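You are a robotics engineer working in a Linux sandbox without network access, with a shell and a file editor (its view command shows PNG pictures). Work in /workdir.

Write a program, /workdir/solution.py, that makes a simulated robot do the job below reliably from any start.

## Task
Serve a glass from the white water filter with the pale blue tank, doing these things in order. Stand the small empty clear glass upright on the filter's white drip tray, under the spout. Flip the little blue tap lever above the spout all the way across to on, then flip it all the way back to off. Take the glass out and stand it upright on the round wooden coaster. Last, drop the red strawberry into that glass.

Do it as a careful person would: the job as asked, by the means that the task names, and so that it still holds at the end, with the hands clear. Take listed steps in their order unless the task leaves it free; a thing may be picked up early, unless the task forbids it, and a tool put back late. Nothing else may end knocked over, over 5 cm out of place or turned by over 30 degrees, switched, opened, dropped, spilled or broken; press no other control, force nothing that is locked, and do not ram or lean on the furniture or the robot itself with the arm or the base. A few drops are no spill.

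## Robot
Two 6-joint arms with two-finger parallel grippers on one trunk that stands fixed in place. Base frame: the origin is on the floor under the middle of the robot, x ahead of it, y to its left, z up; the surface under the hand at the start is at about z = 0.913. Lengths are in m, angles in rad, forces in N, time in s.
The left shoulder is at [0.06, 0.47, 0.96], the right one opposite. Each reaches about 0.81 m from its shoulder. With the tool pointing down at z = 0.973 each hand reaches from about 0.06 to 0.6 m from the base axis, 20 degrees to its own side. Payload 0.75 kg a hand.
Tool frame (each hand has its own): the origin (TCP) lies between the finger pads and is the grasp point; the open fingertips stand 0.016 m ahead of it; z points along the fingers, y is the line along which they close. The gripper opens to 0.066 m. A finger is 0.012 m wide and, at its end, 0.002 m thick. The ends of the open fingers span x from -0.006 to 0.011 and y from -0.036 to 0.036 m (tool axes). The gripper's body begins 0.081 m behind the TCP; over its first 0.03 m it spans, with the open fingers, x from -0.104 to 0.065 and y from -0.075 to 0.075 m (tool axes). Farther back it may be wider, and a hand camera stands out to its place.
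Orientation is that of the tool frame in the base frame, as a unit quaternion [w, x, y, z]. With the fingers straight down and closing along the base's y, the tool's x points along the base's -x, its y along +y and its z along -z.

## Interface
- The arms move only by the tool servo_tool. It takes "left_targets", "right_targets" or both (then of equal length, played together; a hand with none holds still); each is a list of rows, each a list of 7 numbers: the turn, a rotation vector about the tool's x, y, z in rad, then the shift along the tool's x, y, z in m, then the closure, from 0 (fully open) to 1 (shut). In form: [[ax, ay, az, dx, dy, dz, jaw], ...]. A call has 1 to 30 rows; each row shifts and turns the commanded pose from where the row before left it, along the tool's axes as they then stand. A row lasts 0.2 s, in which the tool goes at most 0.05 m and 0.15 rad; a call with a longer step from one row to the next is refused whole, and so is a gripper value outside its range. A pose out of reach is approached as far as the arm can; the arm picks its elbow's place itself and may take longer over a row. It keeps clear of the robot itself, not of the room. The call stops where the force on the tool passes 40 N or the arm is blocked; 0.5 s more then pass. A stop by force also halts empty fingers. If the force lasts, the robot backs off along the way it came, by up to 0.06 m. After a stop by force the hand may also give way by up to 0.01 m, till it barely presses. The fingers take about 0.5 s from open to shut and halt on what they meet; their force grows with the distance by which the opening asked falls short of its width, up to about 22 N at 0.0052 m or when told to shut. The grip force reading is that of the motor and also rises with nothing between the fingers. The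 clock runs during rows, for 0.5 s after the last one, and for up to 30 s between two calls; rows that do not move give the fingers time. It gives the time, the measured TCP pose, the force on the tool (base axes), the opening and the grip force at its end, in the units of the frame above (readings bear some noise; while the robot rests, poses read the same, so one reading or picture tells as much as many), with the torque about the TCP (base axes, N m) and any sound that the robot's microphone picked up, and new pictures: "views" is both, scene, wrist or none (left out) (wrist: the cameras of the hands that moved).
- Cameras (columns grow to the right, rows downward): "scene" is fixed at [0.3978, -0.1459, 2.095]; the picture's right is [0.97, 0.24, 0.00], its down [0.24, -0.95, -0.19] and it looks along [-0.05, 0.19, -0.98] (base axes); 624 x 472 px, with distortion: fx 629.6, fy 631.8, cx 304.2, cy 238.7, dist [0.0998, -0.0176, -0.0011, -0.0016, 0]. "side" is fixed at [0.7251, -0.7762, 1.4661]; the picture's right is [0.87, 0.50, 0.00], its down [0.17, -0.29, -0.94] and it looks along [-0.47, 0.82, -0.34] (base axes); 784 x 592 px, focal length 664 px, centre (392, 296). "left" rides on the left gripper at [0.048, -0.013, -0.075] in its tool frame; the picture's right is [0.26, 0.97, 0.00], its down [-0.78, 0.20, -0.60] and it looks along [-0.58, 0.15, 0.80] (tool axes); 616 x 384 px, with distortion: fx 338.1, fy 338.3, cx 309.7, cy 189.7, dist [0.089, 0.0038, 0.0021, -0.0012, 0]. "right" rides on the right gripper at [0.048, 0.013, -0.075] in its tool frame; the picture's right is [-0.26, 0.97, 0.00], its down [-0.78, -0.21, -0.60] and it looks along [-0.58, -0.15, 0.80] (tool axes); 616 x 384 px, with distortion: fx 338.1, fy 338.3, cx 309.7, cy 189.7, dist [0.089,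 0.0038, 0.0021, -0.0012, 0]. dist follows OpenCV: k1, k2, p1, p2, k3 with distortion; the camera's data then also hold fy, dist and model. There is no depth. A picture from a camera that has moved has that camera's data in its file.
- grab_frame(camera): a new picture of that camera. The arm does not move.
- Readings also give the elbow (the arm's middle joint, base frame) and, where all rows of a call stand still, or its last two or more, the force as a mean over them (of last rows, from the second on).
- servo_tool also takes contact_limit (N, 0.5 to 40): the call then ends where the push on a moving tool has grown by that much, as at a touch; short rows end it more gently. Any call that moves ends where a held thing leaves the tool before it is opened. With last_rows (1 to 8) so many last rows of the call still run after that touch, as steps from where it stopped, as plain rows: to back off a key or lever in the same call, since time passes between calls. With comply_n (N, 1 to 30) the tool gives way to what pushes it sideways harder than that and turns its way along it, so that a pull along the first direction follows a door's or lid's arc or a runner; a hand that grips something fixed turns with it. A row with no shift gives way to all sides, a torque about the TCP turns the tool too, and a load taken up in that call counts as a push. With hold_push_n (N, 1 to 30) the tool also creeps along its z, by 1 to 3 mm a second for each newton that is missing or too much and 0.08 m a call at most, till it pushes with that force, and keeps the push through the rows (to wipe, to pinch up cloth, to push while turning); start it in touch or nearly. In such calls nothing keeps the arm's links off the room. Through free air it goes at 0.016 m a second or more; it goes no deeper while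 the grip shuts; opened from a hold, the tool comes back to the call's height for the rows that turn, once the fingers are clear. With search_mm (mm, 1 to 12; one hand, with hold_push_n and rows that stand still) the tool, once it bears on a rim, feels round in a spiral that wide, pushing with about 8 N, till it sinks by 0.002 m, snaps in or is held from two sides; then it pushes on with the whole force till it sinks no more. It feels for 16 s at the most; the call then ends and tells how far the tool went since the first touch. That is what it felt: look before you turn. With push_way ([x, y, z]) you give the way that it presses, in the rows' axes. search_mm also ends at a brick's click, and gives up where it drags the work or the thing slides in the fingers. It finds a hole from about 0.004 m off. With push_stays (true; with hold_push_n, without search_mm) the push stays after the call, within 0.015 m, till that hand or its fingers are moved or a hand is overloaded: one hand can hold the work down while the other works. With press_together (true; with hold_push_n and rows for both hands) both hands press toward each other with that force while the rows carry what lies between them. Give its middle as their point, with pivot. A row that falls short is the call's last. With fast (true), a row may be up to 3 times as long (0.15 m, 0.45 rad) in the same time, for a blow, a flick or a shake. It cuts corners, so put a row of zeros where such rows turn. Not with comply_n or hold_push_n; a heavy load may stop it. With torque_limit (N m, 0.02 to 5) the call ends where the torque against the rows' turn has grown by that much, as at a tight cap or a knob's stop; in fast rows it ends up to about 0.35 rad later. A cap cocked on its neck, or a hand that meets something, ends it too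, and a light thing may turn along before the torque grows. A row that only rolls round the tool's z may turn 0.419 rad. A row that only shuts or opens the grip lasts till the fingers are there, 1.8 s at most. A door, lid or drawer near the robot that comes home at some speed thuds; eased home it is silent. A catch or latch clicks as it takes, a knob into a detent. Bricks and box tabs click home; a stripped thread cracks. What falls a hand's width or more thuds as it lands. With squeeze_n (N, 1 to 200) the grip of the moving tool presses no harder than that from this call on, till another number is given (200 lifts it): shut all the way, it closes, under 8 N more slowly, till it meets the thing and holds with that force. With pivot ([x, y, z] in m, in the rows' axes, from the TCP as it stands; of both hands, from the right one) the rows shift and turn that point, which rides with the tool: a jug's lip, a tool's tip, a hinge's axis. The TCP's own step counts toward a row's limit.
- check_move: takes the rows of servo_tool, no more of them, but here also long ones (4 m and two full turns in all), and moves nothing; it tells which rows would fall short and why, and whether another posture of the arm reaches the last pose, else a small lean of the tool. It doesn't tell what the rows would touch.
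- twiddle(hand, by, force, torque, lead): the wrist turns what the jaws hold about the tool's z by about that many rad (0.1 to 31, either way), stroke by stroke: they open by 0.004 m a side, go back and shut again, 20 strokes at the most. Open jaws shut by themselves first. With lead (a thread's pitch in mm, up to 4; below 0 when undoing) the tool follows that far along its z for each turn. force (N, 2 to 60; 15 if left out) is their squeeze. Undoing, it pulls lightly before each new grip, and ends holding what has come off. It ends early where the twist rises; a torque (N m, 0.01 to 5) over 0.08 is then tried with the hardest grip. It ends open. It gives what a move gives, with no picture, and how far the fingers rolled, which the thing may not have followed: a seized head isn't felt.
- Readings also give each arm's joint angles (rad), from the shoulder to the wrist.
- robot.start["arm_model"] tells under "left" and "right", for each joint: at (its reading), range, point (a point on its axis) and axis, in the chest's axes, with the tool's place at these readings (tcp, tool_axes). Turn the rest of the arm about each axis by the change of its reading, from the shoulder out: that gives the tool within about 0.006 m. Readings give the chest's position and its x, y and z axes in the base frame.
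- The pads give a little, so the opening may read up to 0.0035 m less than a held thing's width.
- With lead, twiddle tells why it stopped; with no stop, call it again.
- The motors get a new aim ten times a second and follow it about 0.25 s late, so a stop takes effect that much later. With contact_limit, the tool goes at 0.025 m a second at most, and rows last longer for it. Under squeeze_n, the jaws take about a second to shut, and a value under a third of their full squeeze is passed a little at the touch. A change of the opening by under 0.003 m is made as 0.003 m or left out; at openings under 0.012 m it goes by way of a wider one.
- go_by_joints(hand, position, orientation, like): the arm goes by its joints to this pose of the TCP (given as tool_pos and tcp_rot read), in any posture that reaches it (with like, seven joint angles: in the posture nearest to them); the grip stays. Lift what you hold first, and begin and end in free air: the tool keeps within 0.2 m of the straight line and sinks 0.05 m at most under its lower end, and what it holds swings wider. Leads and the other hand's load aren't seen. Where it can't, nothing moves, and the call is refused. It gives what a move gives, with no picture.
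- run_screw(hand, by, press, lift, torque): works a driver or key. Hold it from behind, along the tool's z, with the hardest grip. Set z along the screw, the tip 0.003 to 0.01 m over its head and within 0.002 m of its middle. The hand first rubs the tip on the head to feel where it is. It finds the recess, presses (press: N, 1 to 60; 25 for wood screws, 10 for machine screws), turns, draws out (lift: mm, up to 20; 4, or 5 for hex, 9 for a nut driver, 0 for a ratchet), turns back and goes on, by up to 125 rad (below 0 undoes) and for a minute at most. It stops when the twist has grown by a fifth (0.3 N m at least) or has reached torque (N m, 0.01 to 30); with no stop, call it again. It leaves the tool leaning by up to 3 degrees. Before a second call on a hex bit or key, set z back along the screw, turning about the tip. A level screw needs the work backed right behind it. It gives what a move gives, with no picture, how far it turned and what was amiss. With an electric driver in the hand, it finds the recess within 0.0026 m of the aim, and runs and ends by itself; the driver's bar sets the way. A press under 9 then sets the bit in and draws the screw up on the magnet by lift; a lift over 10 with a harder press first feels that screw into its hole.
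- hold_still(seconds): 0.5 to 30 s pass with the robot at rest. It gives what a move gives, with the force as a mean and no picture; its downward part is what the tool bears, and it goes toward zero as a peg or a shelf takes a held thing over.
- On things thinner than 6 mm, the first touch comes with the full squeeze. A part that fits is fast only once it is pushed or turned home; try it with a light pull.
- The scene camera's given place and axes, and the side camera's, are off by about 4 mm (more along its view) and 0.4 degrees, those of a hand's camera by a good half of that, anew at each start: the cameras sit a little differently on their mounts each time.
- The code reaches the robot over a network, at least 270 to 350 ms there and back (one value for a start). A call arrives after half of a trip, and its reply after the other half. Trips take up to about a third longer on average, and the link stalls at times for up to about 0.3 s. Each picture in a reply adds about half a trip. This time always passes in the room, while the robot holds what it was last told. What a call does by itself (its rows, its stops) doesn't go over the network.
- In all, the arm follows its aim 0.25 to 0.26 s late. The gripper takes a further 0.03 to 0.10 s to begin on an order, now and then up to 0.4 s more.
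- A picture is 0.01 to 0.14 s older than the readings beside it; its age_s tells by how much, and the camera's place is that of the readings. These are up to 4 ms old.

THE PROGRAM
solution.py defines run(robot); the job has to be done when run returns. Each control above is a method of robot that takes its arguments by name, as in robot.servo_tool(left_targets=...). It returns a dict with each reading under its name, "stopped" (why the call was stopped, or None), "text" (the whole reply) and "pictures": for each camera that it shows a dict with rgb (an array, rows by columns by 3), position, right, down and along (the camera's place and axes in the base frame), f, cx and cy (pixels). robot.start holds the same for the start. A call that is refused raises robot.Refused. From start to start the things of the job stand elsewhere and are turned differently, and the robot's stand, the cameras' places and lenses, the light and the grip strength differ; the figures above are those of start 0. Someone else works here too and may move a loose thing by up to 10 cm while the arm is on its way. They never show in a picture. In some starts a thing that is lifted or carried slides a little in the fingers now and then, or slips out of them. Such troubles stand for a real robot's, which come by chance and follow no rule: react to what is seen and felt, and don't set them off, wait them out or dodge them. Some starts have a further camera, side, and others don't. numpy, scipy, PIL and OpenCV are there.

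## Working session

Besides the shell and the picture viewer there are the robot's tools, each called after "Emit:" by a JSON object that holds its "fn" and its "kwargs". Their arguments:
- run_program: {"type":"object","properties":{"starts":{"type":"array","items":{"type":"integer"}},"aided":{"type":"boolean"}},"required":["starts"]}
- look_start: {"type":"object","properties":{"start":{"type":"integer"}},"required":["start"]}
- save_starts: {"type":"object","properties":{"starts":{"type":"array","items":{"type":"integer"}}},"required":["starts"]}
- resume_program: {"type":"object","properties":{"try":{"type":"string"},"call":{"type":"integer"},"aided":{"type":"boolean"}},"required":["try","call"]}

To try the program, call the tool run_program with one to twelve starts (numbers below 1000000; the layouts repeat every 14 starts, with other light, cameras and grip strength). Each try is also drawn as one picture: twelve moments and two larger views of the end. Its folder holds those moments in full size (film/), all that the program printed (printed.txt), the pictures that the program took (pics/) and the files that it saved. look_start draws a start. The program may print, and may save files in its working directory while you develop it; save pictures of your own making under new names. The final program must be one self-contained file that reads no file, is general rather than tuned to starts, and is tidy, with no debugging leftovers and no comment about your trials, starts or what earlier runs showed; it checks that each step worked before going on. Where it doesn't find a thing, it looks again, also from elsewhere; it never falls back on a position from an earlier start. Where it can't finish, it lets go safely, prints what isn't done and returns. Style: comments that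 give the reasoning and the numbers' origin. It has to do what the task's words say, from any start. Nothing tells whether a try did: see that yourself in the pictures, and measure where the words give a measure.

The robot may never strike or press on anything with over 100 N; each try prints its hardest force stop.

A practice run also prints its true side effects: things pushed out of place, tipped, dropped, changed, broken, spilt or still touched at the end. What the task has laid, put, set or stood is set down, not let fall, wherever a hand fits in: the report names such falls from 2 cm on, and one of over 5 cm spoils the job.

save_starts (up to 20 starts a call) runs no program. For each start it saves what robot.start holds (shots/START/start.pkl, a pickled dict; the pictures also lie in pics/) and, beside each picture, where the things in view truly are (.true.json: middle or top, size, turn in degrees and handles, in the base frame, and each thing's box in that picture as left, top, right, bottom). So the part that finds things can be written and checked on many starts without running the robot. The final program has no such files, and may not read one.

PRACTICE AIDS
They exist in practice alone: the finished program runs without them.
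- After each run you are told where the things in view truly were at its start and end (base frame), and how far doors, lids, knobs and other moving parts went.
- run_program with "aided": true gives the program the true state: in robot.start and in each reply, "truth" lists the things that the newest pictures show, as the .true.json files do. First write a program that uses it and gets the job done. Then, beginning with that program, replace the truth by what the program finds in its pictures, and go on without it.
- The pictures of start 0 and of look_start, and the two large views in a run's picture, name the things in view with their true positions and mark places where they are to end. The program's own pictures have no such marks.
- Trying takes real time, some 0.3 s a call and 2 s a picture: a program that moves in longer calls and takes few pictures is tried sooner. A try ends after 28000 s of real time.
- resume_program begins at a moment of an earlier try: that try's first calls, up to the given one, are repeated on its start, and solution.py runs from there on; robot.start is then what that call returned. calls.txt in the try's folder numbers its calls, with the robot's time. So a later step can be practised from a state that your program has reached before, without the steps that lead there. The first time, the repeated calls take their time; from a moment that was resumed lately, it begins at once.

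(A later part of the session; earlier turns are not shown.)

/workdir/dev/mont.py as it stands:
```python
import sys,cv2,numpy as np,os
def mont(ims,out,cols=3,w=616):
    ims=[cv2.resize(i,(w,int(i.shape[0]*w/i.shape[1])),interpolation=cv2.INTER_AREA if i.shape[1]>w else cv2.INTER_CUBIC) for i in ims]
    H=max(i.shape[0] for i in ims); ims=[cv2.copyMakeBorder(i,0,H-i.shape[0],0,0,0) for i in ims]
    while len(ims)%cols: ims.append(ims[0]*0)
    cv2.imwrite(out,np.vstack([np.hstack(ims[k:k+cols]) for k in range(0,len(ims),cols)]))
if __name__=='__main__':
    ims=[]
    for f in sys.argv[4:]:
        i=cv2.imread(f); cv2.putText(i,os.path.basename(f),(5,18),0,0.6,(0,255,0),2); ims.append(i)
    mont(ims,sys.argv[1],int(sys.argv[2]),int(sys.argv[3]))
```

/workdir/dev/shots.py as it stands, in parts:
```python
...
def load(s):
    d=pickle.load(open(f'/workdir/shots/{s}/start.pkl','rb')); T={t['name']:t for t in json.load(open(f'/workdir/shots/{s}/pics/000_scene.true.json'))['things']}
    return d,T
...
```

```bash
cd /workdir && cat src/c_find.py src/d_counter.py
```

```text
# ---------------------------------------------------------------------------------- finding things
# The colour tests use ratios of the channels, which hold up under a change of brightness.

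def channels(rgb):
    return np.moveaxis(np.asarray(rgb, np.float32) + 4, -1, 0)


def redness(rgb):
    r, g, b = channels(rgb)
    return ramp(r / np.maximum(g, b), 1.5, 2.1) * ramp(g / b, 2.0, 1.5)  # orange has g >> b


def blueness(rgb):
    r, g, b = channels(rgb)
    return ramp(b / r, 1.25, 1.7) * ramp(b / g, 1.05, 1.2)


def woodiness(rgb):
    r, g, b = channels(rgb)
    return (ramp(r / b, 1.2, 1.4) * ramp(r / b, 3.4, 2.7) * ramp(r / g, 0.96, 1.0)
            * ramp(r / g, 1.75, 1.55) * ramp(r, 70, 110))


def whiteness(rgb):
    r, g, b = channels(rgb)
    low, high = np.minimum(np.minimum(r, g), b), np.maximum(np.maximum(r, g), b)
    top = np.percentile(low, 98.5)
    return (ramp(low / top, 0.55, 0.75) * ramp(low / high, 0.68, 0.8)).astype(np.float32)


class Filter:
    """Where the water filter stands."""

    def __init__(self, x, y, yaw):
        self.origin, self.yaw, self.axes = np.array([x, y, 0.0]), yaw, rot_z(yaw)

    def to_room(self, points):
        return np.asarray(points) @ self.axes.T + self.origin

    def to_own(self, points):
        return (np.asarray(points) - self.origin) @ self.axes

    def corners(self, part):
        return self.to_room(box_corners(*FILTER_BOXES[part]))


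def tray_contrast(view, white, place, gap):
    """How much whiter it is just inside than just outside the tray's three free edges."""
    t = np.linspace(0.06, 0.94, 16)[:, None]
    near = [np.array([TRAY_FRONT, side * TRAY_HALF, 0]) for side in (-1, 1)]
    edges = [(near[0], near[1], (-1, 0, 0)), (near[0], near[0] + (0.12, 0, 0), (0, -1, 0)),
             (near[1], near[1] + (0.12, 0, 0), (0, 1, 0))]
    eye, points = place.to_own(view.position), []
    for a, b, out in edges:
        # A wall that faces the camera is white too, down to where it curves into its shadow.
        line = a + t * (b - a) + UP * (COUNTER_Z + 0.005 if (eye - a) @ out > 0 else TRAY_Z)
        points.append([line - gap * np.array(out), line + gap * np.array(out)])
    inside, outside = view.sample(white, place.to_room(np.concatenate(points, 1)))
    return float(np.mean(inside - outside))


def find_filter(view):
    """The white tray with a blue lever and the tank where they belong, or None."""
    white, blue = whiteness(view.rgb), blur(blueness(view.rgb), 0.7)
    grid = work_grid(0.004)
    level = view.sample(white, np.dstack([grid.x, grid.y, np.full_like(grid.x, TRAY_Z)]))
    y, x = np.mgrid[-36:37, -36:37] * grid.step
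    guesses = []
    for yaw in np.arange(-90, 91, 6) * DEG:
        along, across = x * np.cos(yaw) + y * np.sin(yaw), abs(y * np.cos(yaw) - x * np.sin(yaw))
        out = np.maximum(TRAY_FRONT - along, across - TRAY_HALF)
        inside, border = (out < 0) & (along < 0.05), (out > 0.004) & (out < 0.02) & (along < 0.05)
        score = cv2.filter2D(level, -1, np.float32(inside / inside.sum() - border / border.sum()))
        guesses += [(s, p[0], p[1], yaw) for s, p in grid.peaks(score, 0, 2, 0.1)]
    lever = LEVER_PIVOT + np.mgrid[-0.008:0.014:0.002, -0.008:0.009:0.002, 0.012:0.013].T[0]
    best, best_score = None, 0.6
    for _, *pose in sorted(guesses, reverse=True)[:8]:
        for gap, size in ((0.006, 3.0), (0.003, 1.0)):
            soft = blur(white, 0.6 * gap / view.pixel_size(at_height(pose, TRAY_Z)))
            simplex = np.vstack([pose, pose + np.diag([0.002, 0.002, DEG]) * size])
            pose = minimize(lambda p: -tray_contrast(view, soft, Filter(*p), gap), pose,
                            method="Nelder-Mead",
                            options={"initial_simplex": simplex, "xatol": 2e-4, "fatol": 1e-3}).x
        place = Filter(*pose)
        score = tray_contrast(view, white, place, 0.005)
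        score *= 0.5 + 0.5 * ramp(view.sample(blue, place.to_room(lever)).max(), 0.05, 0.3)
        if score > best_score:
            best, best_score = place, score
    return best


def find_disc(view, colour, radius, z, near, reach, least):
    """The middle of a round patch of this colour and radius that stands out all round, or None."""
    fine = near is not None and view.pixel_size(near) < 0.0015
    grid = work_grid(0.002) if near is None else Grid.around(near, reach + 2 * radius,
                                                             0.001 if fine else 0.002)
    rgb, valid = grid.plan(view, z)
    match = colour(rgb) * valid
    seen = grid.disc_mean(valid, 0, radius)
    rim = 0.002 + grid.step
    inside = grid.disc_mean(match, 0.5 * radius, radius) / np.maximum(
        grid.disc_mean(valid, 0.5 * radius, radius), 0.05)
    outside = grid.disc_mean(match, radius + rim, radius + 2.5 * rim) / np.maximum(
        grid.disc_mean(valid, radius + rim, radius + 2.5 * rim), 0.05)
    score = np.where(seen > 0.45, inside - outside, -1)
    if near is not None:
        score[grid.distance(near) > reach] = -1
    value, point = grid.peaks(blur(np.float32(score), 1.0), z, 1, radius)[0]
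    find_disc.last = grid.peaks(blur(np.float32(score), 1.0), z, 2, 2*radius)
    return point if value > least else None


def find_coaster(view, near=None, reach=0.15):
    return find_disc(view, woodiness, COASTER_R, COASTER_Z, near, reach, 0.6)


def find_berry(view, near=None, reach=0.15):
    return find_disc(view, redness, BERRY_R, COUNTER_Z + BERRY_H / 2, near, reach, 0.45)


def rim_scores(view, grid, z):
    """For each cell, how much of a thin dark or glinting ring of the rim's size lies round it."""
    rgb, valid = grid.plan(view, z)
    grey = np.log(rgb.mean(2) + 10)
    size = view.pixel_size(np.array([grid.x.mean(), grid.y.mean(), z]))
    gap = max(GLASS_WALL, 1.3 * size) / grid.step
    grey = blur(grey, max(0.5, 0.0005 / grid.step))
    valid = np.float32(valid)

    def shifted(image, offset):
        return cv2.warpAffine(image, np.float32([[1, 0, -offset[0]], [0, 1, -offset[1]]]),
                              image.shape[::-1])

    total, seen = np.zeros_like(grey), np.zeros_like(grey)
    for angle in np.arange(24) * np.pi / 24:
        way = heading(angle)[:2]
        one, other = shifted(grey, gap * way), shifted(grey, -gap * way)
        line = np.tanh(np.maximum(np.minimum(one, other) - grey, 0) / 0.06)
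        line += 0.5 * np.tanh(np.maximum(grey - np.maximum(one, other) - 0.2, 0) / 0.1)
        clear = np.float32(shifted(valid, gap * way) * shifted(valid, -gap * way) > 0.99)
        for side in (-1, 1):
            offset = side * way * (GLASS_R - GLASS_WALL / 2) / grid.step
            total += shifted(line * clear, offset)
            seen += shifted(clear, offset)
    return total / np.maximum(seen, 36)  # a ring has to show three quarters to count in full


# ---------------------------------------------------------------------------------- the counter

def cylinder(foot, radius, height):
    ring = np.array([heading(a) for a in np.arange(16) * np.pi / 8]) * radius + foot
    return np.vstack([ring, ring + UP * height])


def pattern(rgb, valid):
    """The counter's pattern without the light on it: local contrasts of brightness and hue."""
    r, g, b = np.moveaxis(np.log(rgb + 12), -1, 0)
    weight = np.float32(valid)
    tones = np.dstack([(r + g + b) / 3, r - b, 1.5 * g - 0.75 * (r + b)]) * weight[..., None]
    mean = blur(tones, 9) / (blur(weight, 9)[..., None] + 1e-4)
    return np.clip(tones - mean, -0.4, 0.4) * weight[..., None]


def open_up(mask, cells):
    kernel = cv2.getStructuringElement(cv2.MORPH_ELLIPSE, (cells, cells))
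    return cv2.morphologyEx(np.uint8(mask), cv2.MORPH_OPEN, kernel) > 0


def distance_to(mask, step):
    return cv2.distanceTransform(np.uint8(~mask), cv2.DIST_L2, 5) * step


class Counter:
    """The overhead picture as a map: the pattern to steer by, and where other things stand."""

    def __init__(self, view, outlines):
        """`outlines` are point sets round the things that are known and handled by name."""
        self.grid = grid = Grid((0.14, -0.72), (0.90, 0.72), 0.002)
        rgb, in_picture = grid.plan(view, COUNTER_Z)
        for outline in outlines:
            view.hide(outline, 2)
        self.valid = grid.plan(view, COUNTER_Z)[1]
        self.pattern = pattern(rgb, self.valid)

        # Whatever differs much from the counter's colour round about is something else.
        smooth = np.uint8(blur(rgb, 1.5))
        usual = smooth.copy()
        middle = self.valid & (abs(grid.x - 0.45) < 0.15) & (abs(grid.y) < 0.3)
        usual[~self.valid | (abs(grid.x - 0.47) > 0.2)] = np.median(smooth[middle], axis=0)
        tones = np.log(smooth + 10.0) - np.log(cv2.medianBlur(usual, 121) + 10.0)
        foreign = open_up(self.valid & ((np.ptp(tones, axis=2) > 0.35) | (tones.mean(2) > 0.35)), 4)

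        # Patches that reach back to the robot are the floor beyond the counter's edge.  The others
        # are filled in, for jugs and cups show as rings.  What is under 56 mm across is a coloured
        # tile, a stain or too low to matter.
        floor, clutter = np.zeros((2, *foreign.shape), np.uint8)
        for outline in cv2.findContours(np.uint8(foreign), cv2.RETR_EXTERNAL,
                                        cv2.CHAIN_APPROX_SIMPLE)[0]:
            if grid.low[0] + outline[..., 0].min() * grid.step < 0.23:
                cv2.fillPoly(floor, [outline], 1)
            elif cv2.contourArea(outline) * grid.step ** 2 < 0.02:
                cv2.fillConvexPoly(clutter, cv2.convexHull(outline), 1)
            else:
                cv2.fillPoly(clutter, [outline], 1)
        self.clutter_gap = distance_to(open_up(clutter, 28), grid.step)
        self.edge_gap = distance_to((floor > 0) | ~in_picture, grid.step)

    def matches(self, view, slack, half):
        """Pairs of points (as the view places a patch, as the map has it), within `slack` cells."""
        height = view.position[2] - COUNTER_Z
        reach = max(2.2 * height, 0.3)  # farther out the counter is seen too much from the side
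        grid, margin = self.grid, half + slack
        low = np.maximum(np.round((view.position[:2] - reach - grid.low) / grid.step), 0).astype(int)
        size = int(2 * reach / grid.step)
        cells = np.s_[low[1]:low[1] + size, low[0]:low[0] + size]
        known, known_valid = self.pattern[cells], self.valid[cells]
        if min(known_valid.shape) <= 2 * margin:
            return np.zeros((0, 4))
        part = Grid(grid.low + low * grid.step, grid.low, grid.step)
        part.x, part.y = grid.x[cells], grid.y[cells]
        rgb, valid = part.plan(view, COUNTER_Z)
        valid &= (part.distance(view.position) < reach)
        seen = pattern(rgb, valid)
        cover = cv2.blur(np.float32(valid & known_valid), (2 * half + 1,) * 2)
        stride = int(np.clip(np.sqrt(np.count_nonzero(cover > 0.75) / 150), 4, 14))
        pairs = []
        for i in range(margin, valid.shape[0] - margin, stride):
            for j in range(margin, valid.shape[1] - margin, stride):
                if cover[i, j] < 0.75:
                    continue
                fit = cv2.matchTemplate(
                    known[i - margin:i + margin + 1, j - margin:j + margin + 1],
                    seen[i - half:i + half + 1, j - half:j + half + 1], cv2.TM_CCOEFF_NORMED)
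                a, b = np.unravel_index(fit.argmax(), fit.shape)
                if fit[a, b] > 0.4 and 0 < a < 2 * slack and 0 < b < 2 * slack:
                    shift = np.array([b + vertex(*fit[a, b - 1:b + 2]),
                                      a + vertex(*fit[a - 1:a + 2, b])]) - slack
                    here = np.array([part.x[i, j], part.y[i, j]])
                    pairs.append([*here, *(here + shift * grid.step)])
        return np.array(pairs).reshape(-1, 4)


def vertex(before, peak, after):
    """Where the parabola through three values has its top, counted from the middle one."""
    return 0.5 * (before - after) / (before - 2 * peak + after - 1e-9)
```

```bash
cd /workdir && cat src/e_arm.py
```

```text
# ---------------------------------------------------------------------------------- the arms

# Link sizes as robot.start["arm_model"] gives them; the upper arm leans forward at angle zero.
UPPER_ARM, UPPER_LEAN, FOREARM, WRIST_TO_TCP = 0.3058, 0.1962, 0.300, 0.1997

# Straight edges of the open finger on the tool's +y side, as pairs of ends in the tool frame.
FINGER_EDGES = np.array([
    [[9.9, 35.6, 10.4], [17.0, 49.3, -23.3]], [[8.9, 31.9, 12.8], [0.7, 31.6, 12.3]],
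    [[0.5, 30.9, 7.3], [-32.5, 47.7, -29.7]], [[4.8, 34.1, -9.7], [11.7, 37.9, -45.6]],
    [[2.0, 34.2, -8.7], [-9.1, 37.1, -39.6]], [[10.4, 33.0, 7.8], [19.0, 37.7, -37.0]]]) / 1000
MIRROR = np.array([1, -1, 1])
OPEN_WIDTH = 0.066


def aim(yaw, dip):
    """Tool axes with the fingers towards `yaw`, `dip` below level, and the camera on top."""
    return rot_z(yaw) @ rot_y(np.pi / 2 + dip) @ rot_z(np.pi)


class Arm:
    """Kinematics of one arm, with joint angles signed as those of the right one."""

    def __init__(self, side, start):
        model = start["arm_model"][side]
        self.side = side
        self.shoulder = np.array(start["chest position"]) + model["point"][1]
        self.signs = np.array([-1, 1, 1, -1, 1, -1]) if side == "left" else np.ones(6)
        self.limits = np.delete(np.array(model["range"]), 2, axis=0)

    def elbow(self, joints):
        return self.shoulder + (rot_z(joints[0]) @ rot_y(joints[1] + UPPER_LEAN))[:, 2] * UPPER_ARM

    def pose(self, joints):
        forearm = rot_z(joints[0]) @ rot_y(joints[1] + joints[2])
        axes = forearm @ rot_z(joints[3]) @ rot_y(joints[4]) @ rot_z(joints[5])
        return axes, self.elbow(joints) + forearm[:, 2] * FOREARM + axes[:, 2] * WRIST_TO_TCP

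    def joints(self, axes, position):
        """Angles with the elbow up and the wrist bent forward, for one pose or an array of them.

        A pose out of reach gives the stretched arm."""
        x, y, z = np.moveaxis(position - axes[..., 2] * WRIST_TO_TCP - self.shoulder, -1, 0)
        span = np.minimum(np.sqrt(x * x + y * y + z * z), UPPER_ARM + FOREARM - 1e-6)
        waist, slope = np.arctan2(y, x), np.arctan2(np.hypot(x, y), z)
        upper = slope - np.arccos((UPPER_ARM ** 2 + span ** 2 - FOREARM ** 2) / (2 * UPPER_ARM * span))
        fore = slope + np.arccos((FOREARM ** 2 + span ** 2 - UPPER_ARM ** 2) / (2 * FOREARM * span))
        forearm = Rotation.from_euler("ZY", np.stack([waist, fore], -1)).as_matrix()
        m = np.swapaxes(forearm, -1, -2) @ axes
        return np.stack([waist, upper - UPPER_LEAN, fore - upper + UPPER_LEAN,
                         np.arctan2(m[..., 1, 2], m[..., 0, 2]), np.arccos(np.clip(m[..., 2, 2], -1, 1)),
                         np.arctan2(m[..., 2, 1], -m[..., 2, 0])], -1)

    def strain(self, joints):
        """A cost for awkward postures; infinite for those that are not to be used.

        With the elbow nearly straight, the joints' friction alone reads as almost the 40 N that
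        stop a move.  With the wrist nearly straight, its two rolls race."""
        room = np.minimum(joints - self.limits[:, 0], self.limits[:, 1] - joints).min(-1)
        elbow, wrist = joints[..., 2], joints[..., 4]
        cost = (4 * ramp(elbow, 62 * DEG, 40 * DEG) ** 2 + 2 * ramp(wrist, 35 * DEG, 12 * DEG) ** 2
                + 2 * ramp(room, 30 * DEG, 8 * DEG) ** 2 + 2 * ramp(elbow, 135 * DEG, 155 * DEG) ** 2)
        unfit = (room < 8 * DEG) | (elbow < 40 * DEG) | (elbow > 155 * DEG) | (wrist < 12 * DEG)
        return np.where(unfit, np.inf, cost)

    def lag(self, joints):
        """Reading minus command of each joint while it turns the minus way and the plus way.

        Shoulder and elbow lag only while they lift, the shoulder more the farther out it holds
        the arm; the others lag a little both ways."""
        out = apart(self.pose(joints)[1], self.shoulder)
        return np.array([[0.15, 0.3 + 3.4 * out, 1.1, 0.2, 0.2, 0.2],
                         [-0.15, 0.05, -0.1, -0.2, -0.2, -0.2]]) * DEG


def between(a, b, step=0.012, angle=0.05):
    """Evenly spaced poses from a (left out) to b."""
    swing = turn_vector(b[0] @ a[0].T)
    count = int(max(np.linalg.norm(b[1] - a[1]) / step, np.linalg.norm(swing) / angle) + 1)
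    return [(turn(swing * t) @ a[0], a[1] + (b[1] - a[1]) * t)
            for t in np.arange(1, count + 1) / count]


def camera_error(view):
    """Shift and turn of a wrist camera on its mount, from where its picture shows the open fingers.

    `view` is placed in the tool frame.  The mount can be off by more than the room beside the glass."""
    grey = np.log(blur(np.float32(view.rgb), 1.0) + 10).mean(2)
    slope = np.dstack([cv2.Sobel(grey, -1, 1, 0), cv2.Sobel(grey, -1, 0, 1)]) / 8
    edges = np.concatenate([FINGER_EDGES, FINGER_EDGES * MIRROR])
    points = np.linspace(edges[:, 0], edges[:, 1], 24, axis=1)
    ends = view.pixels(edges)
    normals = (ends[:, 1] - ends[:, 0])[:, ::-1] * (1, -1)
    normals /= np.linalg.norm(normals, axis=1, keepdims=True)

    # Roughly: the shift, out to five times its usual size, at which most edges show.
    shifts = np.mgrid[-10:10.1, -8:8.1:0.8, -10:10.1].reshape(3, -1).T / 1000
    found = view.sample(blur(slope, 1.2), points[:, ::2].reshape(-1, 3) - shifts[:, None])
    contrast = np.einsum("seki,ei->se", found.reshape(len(shifts), len(edges), 12, 2), normals) / 12
    error = np.r_[shifts[np.tanh(abs(contrast) / 0.02).sum(1).argmax()], 0, 0, 0]

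    # Finely: where the edges truly lie in the picture, in three stretches each.
    position, axes = view.position, view.axes
    view.position = position + error[:3]
    offsets, owners, pixels = np.arange(-4, 4.1, 0.5), [], []
    for edge, line in enumerate(view.pixels(points)):
        for stretch in np.split(line, 3):
            uv = np.float32(stretch[:, None] + offsets[:, None] * normals[edge])
            across = cv2.remap(slope, uv[..., 0], uv[..., 1], cv2.INTER_LINEAR) @ normals[edge]
            strength = abs(across.mean(0))
            k = strength.argmax()
            if 0 < k < len(offsets) - 1 and strength[k] > 0.012:
                owners.append(edge)
                pixels.append(stretch[4] + normals[edge] * (offsets[k] + vertex(*strength[k - 1:k + 2]) / 2))
    view.position = position
    if len(pixels) < 18:
        return None
    rays = view.rays(pixels)

    def misfit(e):
        planes = np.cross(*np.moveaxis(edges[owners] - position - e[:3], 1, 0))
        off = (planes * (rays @ turn(e[3:]).T)).sum(1) / np.linalg.norm(planes, axis=1)
        return np.r_[off * view.lens[0, 0] / 0.5, e[:3] / 0.003, e[3:] / 0.003]

    fit = least_squares(misfit, error, loss="soft_l1", x_scale=0.002)
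    return (turn(fit.x[3:]) @ axes, position + fit.x[:3]) if np.median(abs(fit.fun)) < 1.5 else None


class Hand(Arm):
    """An arm as it is driven: poses given to it and told by it are true ones, in the map's frame."""

    def __init__(self, robot, side):
        super().__init__(side, robot.start)
        self.robot, self.reply = robot, robot.start
        self.command = self.read_pose()
        self.home = self.read_joints()
        self.jaw = 0.0
        self.lag_bias = np.zeros((2, 6))
        self.error = np.zeros(6)  # true minus read: the turn about the tool's axes, then the shift
        self.error_known_at = None  # the joint angles at the last match with the map
        self.mount = None
        self.calibrate(robot.start["pictures"][side])

    def read_pose(self):
        w, x, y, z = self.reply[self.side + "_tcp_rot"]
        return Rotation.from_quat([x, y, z, w]).as_matrix(), np.array(self.reply[self.side + "_tool_pos"])

    def read_joints(self):
        return np.delete(self.reply[self.side + "_joint angles"], 2) * self.signs

    def width(self):
        return self.reply[self.side + "_width"]

    def true_pose(self, error=None):
        error = self.error if error is None else error
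        axes, position = self.read_pose()
        return axes @ turn(error[:3]), position + error[3:]

    def calibrate(self, picture):
        view = View(picture)
        axes, position = self.read_pose()
        view.axes, view.position = axes.T @ view.axes, axes.T @ (view.position - position)
        measured = camera_error(view)
        self.calibrated = measured is not None
        self.mount = measured or (view.axes, view.position)

    # ------------------------------------------------------------------------------ moving

    def swing(self, joints):
        """Go to a posture by the joints; for big turns of the wrist, in free air."""
        axes, position = self.pose(joints)
        x, y, z, w = Rotation.from_matrix(axes).as_quat()
        self.reply = self.robot.go_by_joints(
            hand=self.side, position=position.tolist(), orientation=[w, x, y, z],
            like=np.insert(joints * self.signs, 2, 0).tolist())
        self.command = self.read_pose() if self.reply["stopped"] else (axes, position)
        self.error_known_at = None

    def commands_along(self, poses):
        """Commands that take the true hand through the poses, the joints' lag allowed for."""
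        joints = self.read_joints()
        lag = joints - self.joints(*self.command)
        turned, way, commands = np.zeros(6), np.zeros(6), []
        for axes, position in poses:
            target = self.joints(axes @ turn(self.error[:3]).T, position - self.error[3:])
            step, joints = target - joints, target
            turned = np.where(step * way < 0, 0, turned) + abs(step)
            way = np.where(step == 0, way, np.sign(step))
            minus, plus = self.lag(joints) + self.lag_bias
            # A joint that is to stay within a fifth of a degree is left stuck where it is.
            lag += ramp(turned, 0.05 * DEG, 0.2 * DEG) * (np.where(way > 0, plus, minus) - lag)
            commands.append(self.pose(joints - lag))
        return commands, way * (turned > 0.6 * DEG)

    def send(self, commands, jaw=None, look=False, **options):
        """Play commanded poses, one a row; False if the robot stopped short."""
        self.jaw = self.jaw if jaw is None else jaw
        rows = []
        for command in commands:
            for axes, position in between(self.command, command, 0.045, 0.14):
                before, origin = self.command
                rows.append([*turn_vector(before.T @ axes).tolist(),
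                             *(before.T @ (position - origin)).tolist(), float(self.jaw)])
                self.command = axes, position
        for first in range(0, len(rows), 30):
            views = "wrist" if look and first + 30 >= len(rows) else "none"
            self.reply = self.robot.servo_tool(**{self.side + "_targets": rows[first:first + 30]},
                                               views=views, **options)
            if self.reply["stopped"]:
                self.command = self.read_pose()
                return False
        return True

    def move(self, *poses, step=0.02, look=False, learn=True):
        """Move along straight lines through true poses, `step` a row."""
        stations = [self.true_pose(), *poses]
        path = [p for a, b in zip(stations, stations[1:]) for p in between(a, b, step, 4 * step)]
        commands, ways = self.commands_along(path)
        done = self.send(commands, look=look)
        if done and learn:  # joints that have just been turning show their lag under today's load
            joints = self.read_joints()
            extra = joints - self.joints(*self.command) - self.lag(joints)
            self.lag_bias += 0.5 * np.array([ways < 0, ways > 0]) * (
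                np.clip(extra, -DEG, DEG) - self.lag_bias)
        return done

    def grip(self, width, look=False, **options):
        """Set the fingers to this opening and give them time."""
        jaw = float(np.clip(1 - width / OPEN_WIDTH, 0, 1))
        return self.send([self.command] * 2, jaw, look, **options)

    # ------------------------------------------------------------------------------ seeing

    def place_camera(self, view, error):
        axes, position = self.true_pose(error)
        view.axes, view.position = axes @ self.mount[0], position + axes @ self.mount[1]

    def finger_outlines(self):
        """Corner points of the two fingers in the tool frame."""
        corners = np.array([[11, 32, 15], [11, 37, 15], [-2, 31, 15], [-3, 36, 14], [19, 37, -40],
                            [19, 52, -26], [-36, 48, -32], [-30, 40, -45], [-20, 66, -30]]) / 1000
        corners[:, 1] += (self.width() - OPEN_WIDTH) / 2
        return corners, corners * MIRROR

    def look(self, counter, outlines=()):
        """The newest wrist picture, truly placed; `outlines` are things that hide the counter."""
        picture = self.reply["pictures"].pop(self.side, None)
        picture = picture or self.robot.grab_frame(camera=self.side)["pictures"][self.side]
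        if not self.calibrated and self.jaw == 0:
            self.calibrate(picture)
        view = View(picture)
        view.axes, view.position = self.mount
        for outline in self.finger_outlines():
            view.hide(outline, 3)
        joints = self.read_joints()
        near = self.error_known_at is not None and abs(joints - self.error_known_at).max() < 0.6
        error = self.match(view, counter, outlines, wide=False) if near else None
        error = self.match(view, counter, outlines, wide=True) if error is None else error
        view.matched = error is not None
        if view.matched:
            self.error, self.error_known_at = error, joints
        self.place_camera(view, self.error)
        return view

    def match(self, view, counter, outlines, wide):
        """The reading's error at which the picture lies on the map, or None if it won't.

        A wide search allows for the whole error of the readings; a narrow one for its change in a
        move, and stays under half a tile so that it cannot slip to the next one."""
        error, fingers = self.error, view.free
        doubt = np.repeat([5 * DEG, 0.015] if wide else [1.2 * DEG, 0.004], 3)
        for slack, half in ((24, 17), (5, 12), (3, 12)) if wide else ((5, 11), (3, 11)):
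            self.place_camera(view, error)
            view.free = fingers.copy()
            for outline in outlines:
                view.hide(outline, 4)
            pairs = counter.matches(view, slack, half)
            view.free = fingers
            if len(pairs) >= 10 and slack > 5:
                agree = cv2.findHomography(pairs[:, :2], pairs[:, 2:], cv2.RANSAC, 0.003)[1]
                pairs = pairs[agree.ravel() > 0]
            if len(pairs) < 10:
                return None
            pixels = view.pixels(np.c_[pairs[:, :2], np.full(len(pairs), COUNTER_Z)])

            def misfit(e):
                self.place_camera(view, e)
                off = (view.on_level(pixels, COUNTER_Z)[:, :2] - pairs[:, 2:]).ravel() / 0.001
                # Patches overlap about ninefold, so each counts a third as much as it seems to.
                return np.r_[np.sign(off) * np.sqrt(np.log1p(off ** 2)) / 2, (e - self.error) / doubt]

            error = least_squares(misfit, error, x_scale=doubt).x
            self.place_camera(view, error)
            good = np.linalg.norm(view.on_level(pixels, COUNTER_Z)[:, :2] - pairs[:, 2:], axis=1) < 0.0013
        self.match_note = (wide, int(good.sum()), len(good))
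        trusted = good.sum() >= (25 if wide else 12) and good.mean() > 0.5
        plausible = np.linalg.norm(error[:3]) < 14 * DEG and np.linalg.norm(error[3:]) < 0.055
        return error if trusted and plausible else None
```

```bash
cd /workdir && cat src/f_plan.py
```

```text
# ---------------------------------------------------------------------------------- planning

def hand_balls(side, width):
    """Balls that fill the hand, as rows of x, y, z and radius in the tool frame; fingertips first."""
    finger = np.array([[3, 3, 9, 7], [2, 8, -10, 12], [11, 13, -35, 12], [-15, 16, -35, 13],
                       [13, 22, -62, 18], [-20, 22, -62, 18]]) / 1000 + (0, width / 2, 0, 0)
    fingers = np.stack([finger, finger * (1, -1, 1, 1)], 1).reshape(-1, 4)
    rail = [[x, y, -102, 24] for x in (-14, 8) for y in (-54, 0, 54)]
    camera = [[53, -14 if side == "left" else 14, -82, 12]]
    housing = [[-88, y, -117, 26] for y in (-10, 10)] + [[-55, 0, -118, 18]]
    wrist = [[0, 0, -150, 36], [0, 0, -200, 36]]
    return np.vstack([fingers, np.array(rail + camera + housing + wrist) / 1000])


def box_gap(points, low, high):
    out = np.maximum(np.array(low) - points, points - np.array(high))
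    return np.linalg.norm(np.maximum(out, 0), axis=-1) + np.minimum(out.max(-1), 0)


def cylinder_gap(points, foot, radius, height):
    out = np.stack([np.linalg.norm(points[..., :2] - foot[:2], axis=-1) - radius,
                    points[..., 2] - foot[2] - height], -1)
    return np.linalg.norm(np.maximum(out, 0), axis=-1) + np.minimum(out.max(-1), 0)


class Thing:
    """A loose, round thing; `foot` is the middle of its underside."""

    def __init__(self, name, radius, height, foot=None):
        self.name, self.radius, self.height, self.foot = name, radius, height, foot

    def outline(self):
        return cylinder(self.foot, self.radius, self.height)


class Room:
    """What is known to stand on the counter, and how near a hand would come to it."""

    CLUTTER_TOP = COUNTER_Z + 0.19  # heights are not seen from above: take that of a tall jug

    def __init__(self, water_filter):
        self.filter, self.counter = water_filter, None
        self.glass = Thing("glass", GLASS_R, GLASS_H)
        self.coaster = Thing("coaster", COASTER_R, COASTER_Z - COUNTER_Z)
        self.berry = Thing("strawberry", BERRY_R, BERRY_H)

    def things(self, but=()):
        return [t for t in (self.glass, self.coaster, self.berry) if t.foot is not None and t not in but]

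    def outlines(self, but=()):
        return [self.filter.corners(part) for part in FILTER_BOXES] + [t.outline() for t in self.things(but)]

    def crowding(self, centres, radii, but=(), floor_from=0):
        """Cost of balls (last axis but one) coming near things; infinite where one would touch.

        The first `floor_from` balls are meant to come close to what they are over."""
        own = self.filter.to_own(centres)
        gaps = [(box_gap(own, *box), 0.022, part == "tray")
                for part, box in FILTER_BOXES.items() if part not in but]
        gaps += [(cylinder_gap(centres, t.foot, t.radius, t.height), 0.03, t is self.coaster)
                 for t in self.things(but)]
        gaps.append((centres[..., 2] - COUNTER_Z, 0.025, True))
        cost = 0
        for gap, wanted, low in gaps:
            gap = (gap - radii)[..., floor_from if low else 0:].min(-1)
            cost = cost + np.where(gap < 0.003, np.inf, 3 * ramp(gap, wanted, 0) ** 2)
        # The clutter's outlines are too wide rather than too narrow, so they only cost.
        beside = self.counter.grid.value(self.counter.clutter_gap, centres)
        gap = (np.hypot(beside, np.maximum(centres[..., 2] - self.CLUTTER_TOP, 0)) - radii).min(-1)
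        return cost + 12 * ramp(gap, 0.04, -0.03) ** 2

    def cost(self, hand, poses, width=OPEN_WIDTH, but=(), load=None):
        """Cost of each pose for a hand that carries `load`, a ball given as in `hand_balls`."""
        axes, positions = (np.array(part) for part in zip(*poses))
        balls = hand_balls(hand.side, width)
        balls = balls if load is None else np.vstack([load, balls])
        centres = positions[:, None] + np.einsum("nij,bj->nbi", axes, balls[:, :3])
        low_balls = 4 + (0 if load is None else len(load))
        return hand.strain(hand.joints(axes, positions)) + self.crowding(centres, balls[:, 3], but, low_balls)

    def route(self, hand, start, end, **hand_state):
        """The cheapest way between two poses, straight or by one corner: (cost, poses to pass)."""
        middle = turn(turn_vector(end[0] @ start[0].T) / 2) @ start[0], (start[1] + end[1]) / 2
        options = [[end]]
        rises = (0,) if hand_state.get("load") is not None else (0, 0.06, 0.12)
        for dx, dy, dz in itertools.product((0, -0.05, -0.1, -0.16, 0.05, 0.1), (0, -0.07, 0.07), rises):
            options.append([(middle[0], middle[1] + (dx, dy, dz)), end])
        best = np.inf, None
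        for corners in options:
            stations = [start, *corners]
            length = sum(np.linalg.norm(b[1] - a[1]) for a, b in zip(stations, corners))
            if 4 * length >= best[0]:
                continue
            path = [p for a, b in zip(stations, corners) for p in between(a, b, 0.015, 0.08)]
            joints = hand.joints(*(np.array(part) for part in zip(start, *path)))
            if abs(np.diff(joints, axis=0)).max() > 0.6:  # the wrist would have to flip on the way
                continue
            costs = self.cost(hand, path, **hand_state)[1:]
            cost = 4 * length + (costs.max() + costs.mean() if len(costs) else 0)
            if cost < best[0]:
                best = cost, corners
        return best
```

View /workdir/start0/pics/000_scene.png

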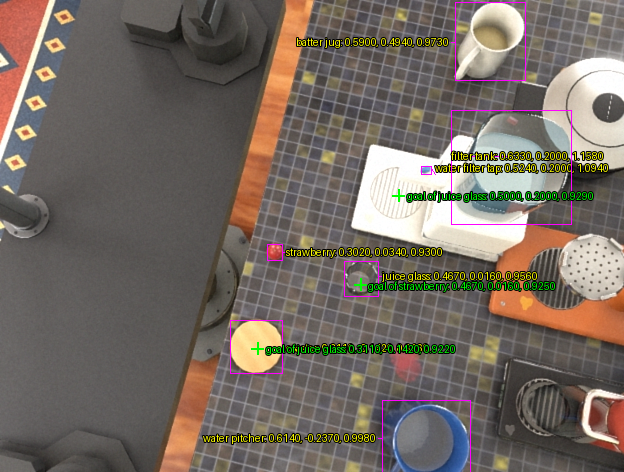

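View /workdir/start0/pics/000_side.png

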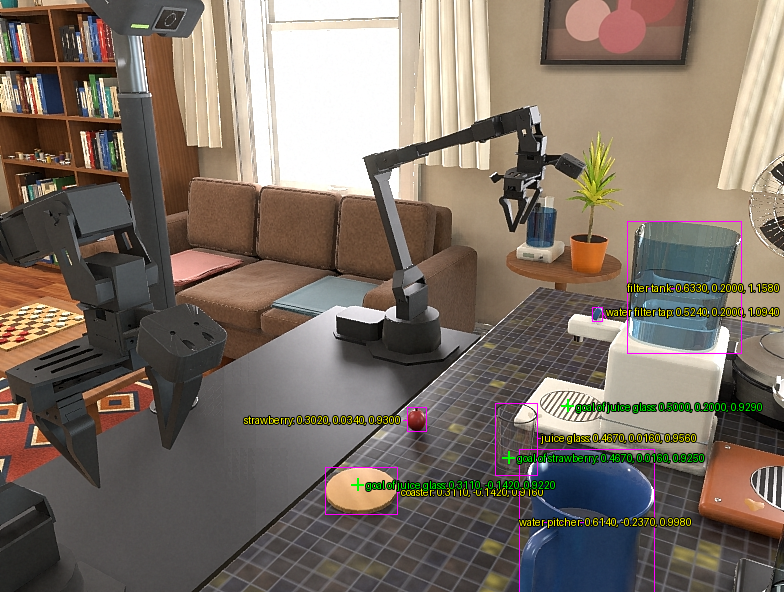

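```bash
cd /workdir && cat dev/t_scene.py dev/shots.py && ls runs runs/003_start0 runs/003_start0/pics && cat dev/lib0.py | head -80
```

```text
from sol import *
from shots import *
from mont import mont
np.set_printoptions(suppress=True,linewidth=200,precision=1)
E=[];ims=[];ranks=[];sc=[]
for s in ALL:
    d,T=load(s); v=View(d['pictures']['scene'])
    f=find_filter(v); c=find_coaster(v); s1=find_disc.last; b=find_berry(v); s2=find_disc.last; sc.append((s1[0][0],s1[1][0],s2[0][0],s2[1][0]))
    if s2[1][0]>.4 or s1[1][0]>.5: print(s,'second',np.array(sc[-1])*100,f.to_own(s1[1][1])*100,f.to_own(s2[1][1])*100)
    if f is None or c is None or b is None: print(s,'miss',f,c,b,s1); continue
    hands=[box_corners((0.0,y-.09,1.15),(.43,y+.09,1.4)) for y in (-.47,.47)]
    C=Counter(v,hands+[f.corners(k) for k in FILTER_BOXES]+[cylinder(at_height(c,COUNTER_Z),COASTER_R,.006),cylinder(at_height(b,COUNTER_Z),BERRY_R,BERRY_H)])
    v=View(d['pictures']['scene'])
    for h in hands: v.hide(h)
    g=work_grid(0.0015); S=rim_scores(v,g,.998); P=np.dstack([g.x,g.y]); own=f.to_own(np.dstack([g.x,g.y,g.x*0]))
    ok=(g.value(C.clutter_gap,P)>.02)&(g.value(C.edge_gap,P)>.025)&(g.x>.25)&(g.x<.72)&~((abs(own[...,1])<.105)&(own[...,0]>-.095)&(own[...,0]<.24))
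    pk=g.peaks(S*ok,.998,6,.03)
    e=lambda p,n,k='centre': (p[:2]-T[n][k][:2])*1e3
    rank=[i for i,(_,p) in enumerate(pk) if apart(p,T['juice glass']['centre'])<.025]
    ef=e(f.origin,'water filter stand','top'); E.append(np.r_[e(c,'coaster')-ef,e(b,'strawberry')-ef]); ranks.append(rank[0] if rank else 9)
    if ranks[-1]>0: print(s,rank,[(round(x*100),(f.to_own(p)[:2]*100).round()) for x,p in pk[:4]])
    if s in (0,4,7,10,12,13,19,21,28,35):
        im=C.grid.plan(v,COUNTER_Z)[0].astype(np.uint8)[...,::-1].copy(); im[C.clutter_gap==0]=im[C.clutter_gap==0]//2+np.uint8([0,0,127]); im[C.edge_gap==0]=im[C.edge_gap==0]//2+np.uint8([127,0,0]); im[~C.valid]//=3; ims.append(im[::-1].copy())
E=np.array(E); print(E.mean(0),E.std(0),abs(E-E.mean(0)).max(0),np.bincount(ranks),np.min(sc,0)*100,np.max(sc,0)*100); mont(ims,'pics/a.png',10,180)
import pickle,json,glob,os
def load(s):
    d=pickle.load(open(f'/workdir/shots/{s}/start.pkl','rb')); T={t['name']:t for t in json.load(open(f'/workdir/shots/{s}/pics/000_scene.true.json'))['things']}
    return d,T
ALL=sorted(int(os.path.basename(p)) for p in glob.glob('/workdir/shots/*'))
runs:
002_start0
003_start0
004_start1
004_start12
004_start7

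runs/003_start0:
calls.txt
film
film.png
log.pkl
pics
printed.txt
solution.py

runs/003_start0/pics:
000_left.json
000_left.png
000_right.json
000_right.png
000_scene.json
000_scene.png
000_side.json
000_side.png
002_left.json
002_left.png
003_left.json
003_left.png
008_left.json
008_left.png
009_left.json
009_left.png
010_left.json
010_left.png
012_left.json
012_left.png
016_right.json
016_right.png
017_left.json
017_left.png
018_left.json
018_left.png
021_right.json
021_right.png
023_left.json
023_left.png
024_side.json
024_side.png
import numpy as np, cv2, pickle, time
from scipy.spatial.transform import Rotation as Rot
SH={'left':np.array([0.06,0.47,0.96]),'right':np.array([0.06,-0.47,0.96])}
SG={'left':np.array([-1,1,1,-1,1,-1.]),'right':np.ones(6)}
L1=np.hypot(0.06,0.3); A1=np.arctan2(0.06,0.3); L2=0.3; L3=0.2
LO=np.array([-3.054,-1.815,0.035,-3.054,-1.8326,-3.054]); HI=np.array([3.054,1.2217,3.1067,3.054,2.199,3.054])
def Rx(a): c,s=np.cos(a),np.sin(a); return np.array([[1,0,0],[0,c,-s],[0,s,c]])
def Ry(a): c,s=np.cos(a),np.sin(a); return np.array([[c,0,s],[0,1,0],[-s,0,c]])
def Rz(a): c,s=np.cos(a),np.sin(a); return np.array([[c,-s,0],[s,c,0],[0,0,1]])
def wrap(a): return (a+np.pi)%(2*np.pi)-np.pi
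def fk(h,q):
    B=Rz(q[0]); e=SH[h]+B@Ry(q[1]+A1)@[0,0,L1]; F=B@Ry(q[1]+q[2]); w=e+F@[0,0,L2]
    R=F@Rz(q[3])@Ry(q[4])@Rz(q[5]); return R,w+R@[0,0,L3]
def ik(h,R,p):
    w=p-R[:,2]*L3-SH[h]; r=np.hypot(w[0],w[1]); d=np.linalg.norm(w)
    if d>L1+L2: return []
    q0=np.arctan2(w[1],w[0]); a=np.arctan2(r,w[2])
    u=a-np.arccos((L1**2+d*d-L2**2)/(2*L1*d)); f=a+np.arccos((L2**2+d*d-L1**2)/(2*L2*d))
    q1=u-A1; q2=f-q1; M=(Rz(q0)@Ry(f)).T@R
    b=np.arccos(np.clip(M[2,2],-1,1)); a=np.arctan2(M[1,2],M[0,2]); c=np.arctan2(M[2,1],-M[2,0])
    return [np.array([q0,q1,q2,a,b,c]),np.array([q0,q1,q2,wrap(a+np.pi),-b,wrap(c+np.pi)])]
def aim(yaw,tilt,roll=0): return Rz(yaw)@Ry(np.pi/2+tilt)@Rz(roll)
def q2R(q): return Rot.from_quat([q[1],q[2],q[3],q[0]]).as_matrix()
def R2q(R): x,y,z,w=Rot.from_matrix(R).as_quat(); return [w,x,y,z]
D=np.radians
class Bot:
    def __init__(s,robot):
        s.r=robot; s.last=robot.start; s.log=[]
        s.cmd={h:s.pose(h) for h in SH}; s.jaw={h:0. for h in SH}
    def pose(s,h): return q2R(s.last[h+'_tcp_rot']),np.array(s.last[h+'_tool_pos'])
    def q(s,h): return np.delete(np.array(s.last[h+'_joint angles']),2)*SG[h]
    def note(s,h,tag):
        R,p=s.pose(h); Rc,pc=s.cmd[h]
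        print(tag,h,'t',s.last['clock'],'p',p,'dp',np.round((p-pc)*1e3,1),'dR',np.round(np.degrees(Rot.from_matrix(R@Rc.T).as_rotvec()),1),'q',np.round(np.degrees(s.q(h))),'F',s.last[h+'_force'],'w',s.last[h+'_width'],s.last[h+'_gripper_force'],s.last['stopped'])
        s.log.append((tag,h,s.cmd[h],dict(s.last)))
    def rows(s,h,R,p,jaw=None,v=0.03,w=0.12):
        R0,p0=s.cmd[h]; rv=Rot.from_matrix(R0.T@R).as_rotvec()
        n=int(max(1,np.ceil(np.linalg.norm(p-p0)/v),np.ceil(np.linalg.norm(rv)/w)))
        if jaw is not None: s.jaw[h]=jaw
        out=[]
        for i in range(n):
            Ri=R0@Rot.from_rotvec(rv*i/n).as_matrix()
            out.append([*map(float,rv/n),*map(float,Ri.T@(p-p0)/n),s.jaw[h]])
        s.cmd[h]=(R,np.array(p,float)); return out
    def move(s,h,R,p,jaw=None,v=0.03,w=0.12,tag='mv',views='none',still=0,**k):
        rows=s.rows(h,R,np.array(p,float),jaw,v,w)+[[0,0,0,0,0,0,s.jaw[h]]]*still
        while rows:
            s.last=s.r.servo_tool(**{h+'_targets':rows[:30]},views=views if len(rows)<=30 else 'none',**k); rows=rows[30:]
        s.note(h,tag); return s.last
    def joints(s,h,R,p,branch=0,tag='gj'):
        q=ik(h,R,np.array(p,float))[branch]*SG[h]
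        s.last=s.r.go_by_joints(hand=h,position=[float(x) for x in p],orientation=R2q(R),like=[float(x) for x in np.insert(q,2,0)])
        s.cmd[h]=(R,np.array(p,float)); s.note(h,tag)
    def grab(s,c,h,tag='grab'):
        r=s.r.grab_frame(camera=c); s.log.append((tag,h,s.cmd[h],{**s.last,**r})); return r
    def save(s): pickle.dump(s.log,open('log.pkl','wb'))
```

```bash
cd /workdir && ls runs/002_start0/pics runs/004_start7/pics | grep png | tr '\n' ' '; python3 - <<'E'
import pickle
for r in ['002_start0','003_start0']:
    L=pickle.load(open(f'runs/{r}/log.pkl','rb'))
    print(r,[(i,t,h,list(rep['pictures'].keys()) if rep.get('pictures') else None) for i,(t,h,c,rep) in enumerate(L)])
E
cat dev/mont.py
```

```text
000_left.png 000_right.png 000_scene.png 000_side.png 001_left.png 005_left.png 005_scene.png 006_left.png 006_scene.png 010_left.png 010_scene.png 011_left.png 011_scene.png 012_left.png 012_scene.png 013_left.png 016_right.png 020_right.png 020_scene.png 021_right.png 021_scene.png 025_right.png 025_scene.png 026_right.png 026_scene.png 027_right.png 027_scene.png 028_right.png 031_scene.png 000_left.png 000_right.png 000_scene.png 000_side.png 004_right.png 008_right.png 012_right.png 015_right.png 019_right.png 023_right.png 026_right.png 030_right.png 034_right.png 038_right.png 041_right.png 045_right.png 049_right.png 052_right.png 056_right.png 060_right.png 063_right.png 065_right.png 066_right.png 067_right.png 068_right.png 070_right.png 071_right.png 072_right.png 073_right.png 075_right.png 076_right.png 077_right.png 078_right.png 080_right.png 081_right.png 082_right.png 083_right.png 085_right.png 086_right.png 090_right.png 093_right.png 097_right.png 100_right.png 104_right.png 108_right.png 111_right.png 115_right.png 118_right.png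 122_right.png 125_right.png 129_right.png 132_right.png 142_left.png 145_left.png 149_left.png 152_left.png 155_left.png 159_left.png 162_left.png 166_left.png 169_left.png 173_left.png 176_left.png 179_left.png 183_left.png 186_left.png 189_left.png 193_left.png 196_left.png 197_left.png 198_left.png 199_left.png 200_left.png 201_left.png 203_left.png 204_left.png 205_left.png 206_left.png 207_left.png 208_left.png 209_left.png 210_left.png 211_left.png 212_left.png 214_left.png 215_left.png 216_left.png 219_left.png 222_left.png 226_left.png 229_left.png 232_left.png 235_left.png 239_left.png 242_left.png 245_left.png 248_left.png 252_left.png 255_left.png 258_left.png 002_start0 [(0, 'mv', 'left', ['left']), (1, 'zero', 'left', None), (2, 'zero', 'left', None), (3, 'mv', 'left', ['scene', 'left']), (4, 'mv', 'left', ['scene', 'left']), (5, 'mv', 'left', None), (6, 'gj', 'left', None), (7, 'zero', 'left', ['scene', 'left']), (8, 'mv', 'left', ['scene', 'left']), (9, 'mv', 'left', ['scene', 'left']), (10, 'mv', 'left', ['left']), (11, 'gj', 'left', None), (12, 'mv', 'right', ['right']), (13, 'zero', 'right', None), (14, 'zero', 'right', None), (15, 'mv', 'right', ['scene', 'right']), (16, 'mv', 'right', ['scene', 'right']), (17, 'mv', 'right', None), (18, 'gj', 'right', None), (19, 'zero', 'right', ['scene', 'right']), (20, 'mv', 'right', ['scene', 'right']), (21, 'mv', 'right', ['scene', 'right']), (22, 'mv', 'right', ['right']), (23, 'gj', 'right', None), (24, 'grab', 'left', ['scene'])]
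003_start0 [(0, 'a', 'left', None), (1, 'a', 'left', ['left']), (2, 'mv', 'left', ['left']), (3, 'mv', 'left', None), (4, 'b', 'left', None), (5, 'b', 'left', ['left']), (6, 'mv', 'left', ['left']), (7, 'mv', 'left', ['left']), (8, 'mv', 'left', ['left']), (9, 'mv', 'left', None), (10, 'r', 'right', None), (11, 'r', 'right', ['right']), (12, 'mv', 'left', ['left']), (13, 'mv', 'left', ['left']), (14, 'mv', 'left', None), (15, 'mv', 'right', ['right']), (16, 'mv', 'left', ['left']), (17, 'grab', 'left', ['side'])]
import sys,cv2,numpy as np,os
def mont(ims,out,cols=3,w=616):
    ims=[cv2.resize(i,(w,int(i.shape[0]*w/i.shape[1])),interpolation=cv2.INTER_AREA if i.shape[1]>w else cv2.INTER_CUBIC) for i in ims]
    H=max(i.shape[0] for i in ims); ims=[cv2.copyMakeBorder(i,0,H-i.shape[0],0,0,0) for i in ims]
    while len(ims)%cols: ims.append(ims[0]*0)
    cv2.imwrite(out,np.vstack([np.hstack(ims[k:k+cols]) for k in range(0,len(ims),cols)]))
if __name__=='__main__':
    ims=[]
    for f in sys.argv[4:]:
        i=cv2.imread(f); cv2.putText(i,os.path.basename(f),(5,18),0,0.6,(0,255,0),2); ims.append(i)
    mont(ims,sys.argv[1],int(sys.argv[2]),int(sys.argv[3]))
```

```bash
cd /workdir && python3 dev/mont.py pics/a.png 3 616 runs/003_start0/pics/0{02,03,08,09,10,12,17,18,23}_left.png
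```

```text
(no output)
```

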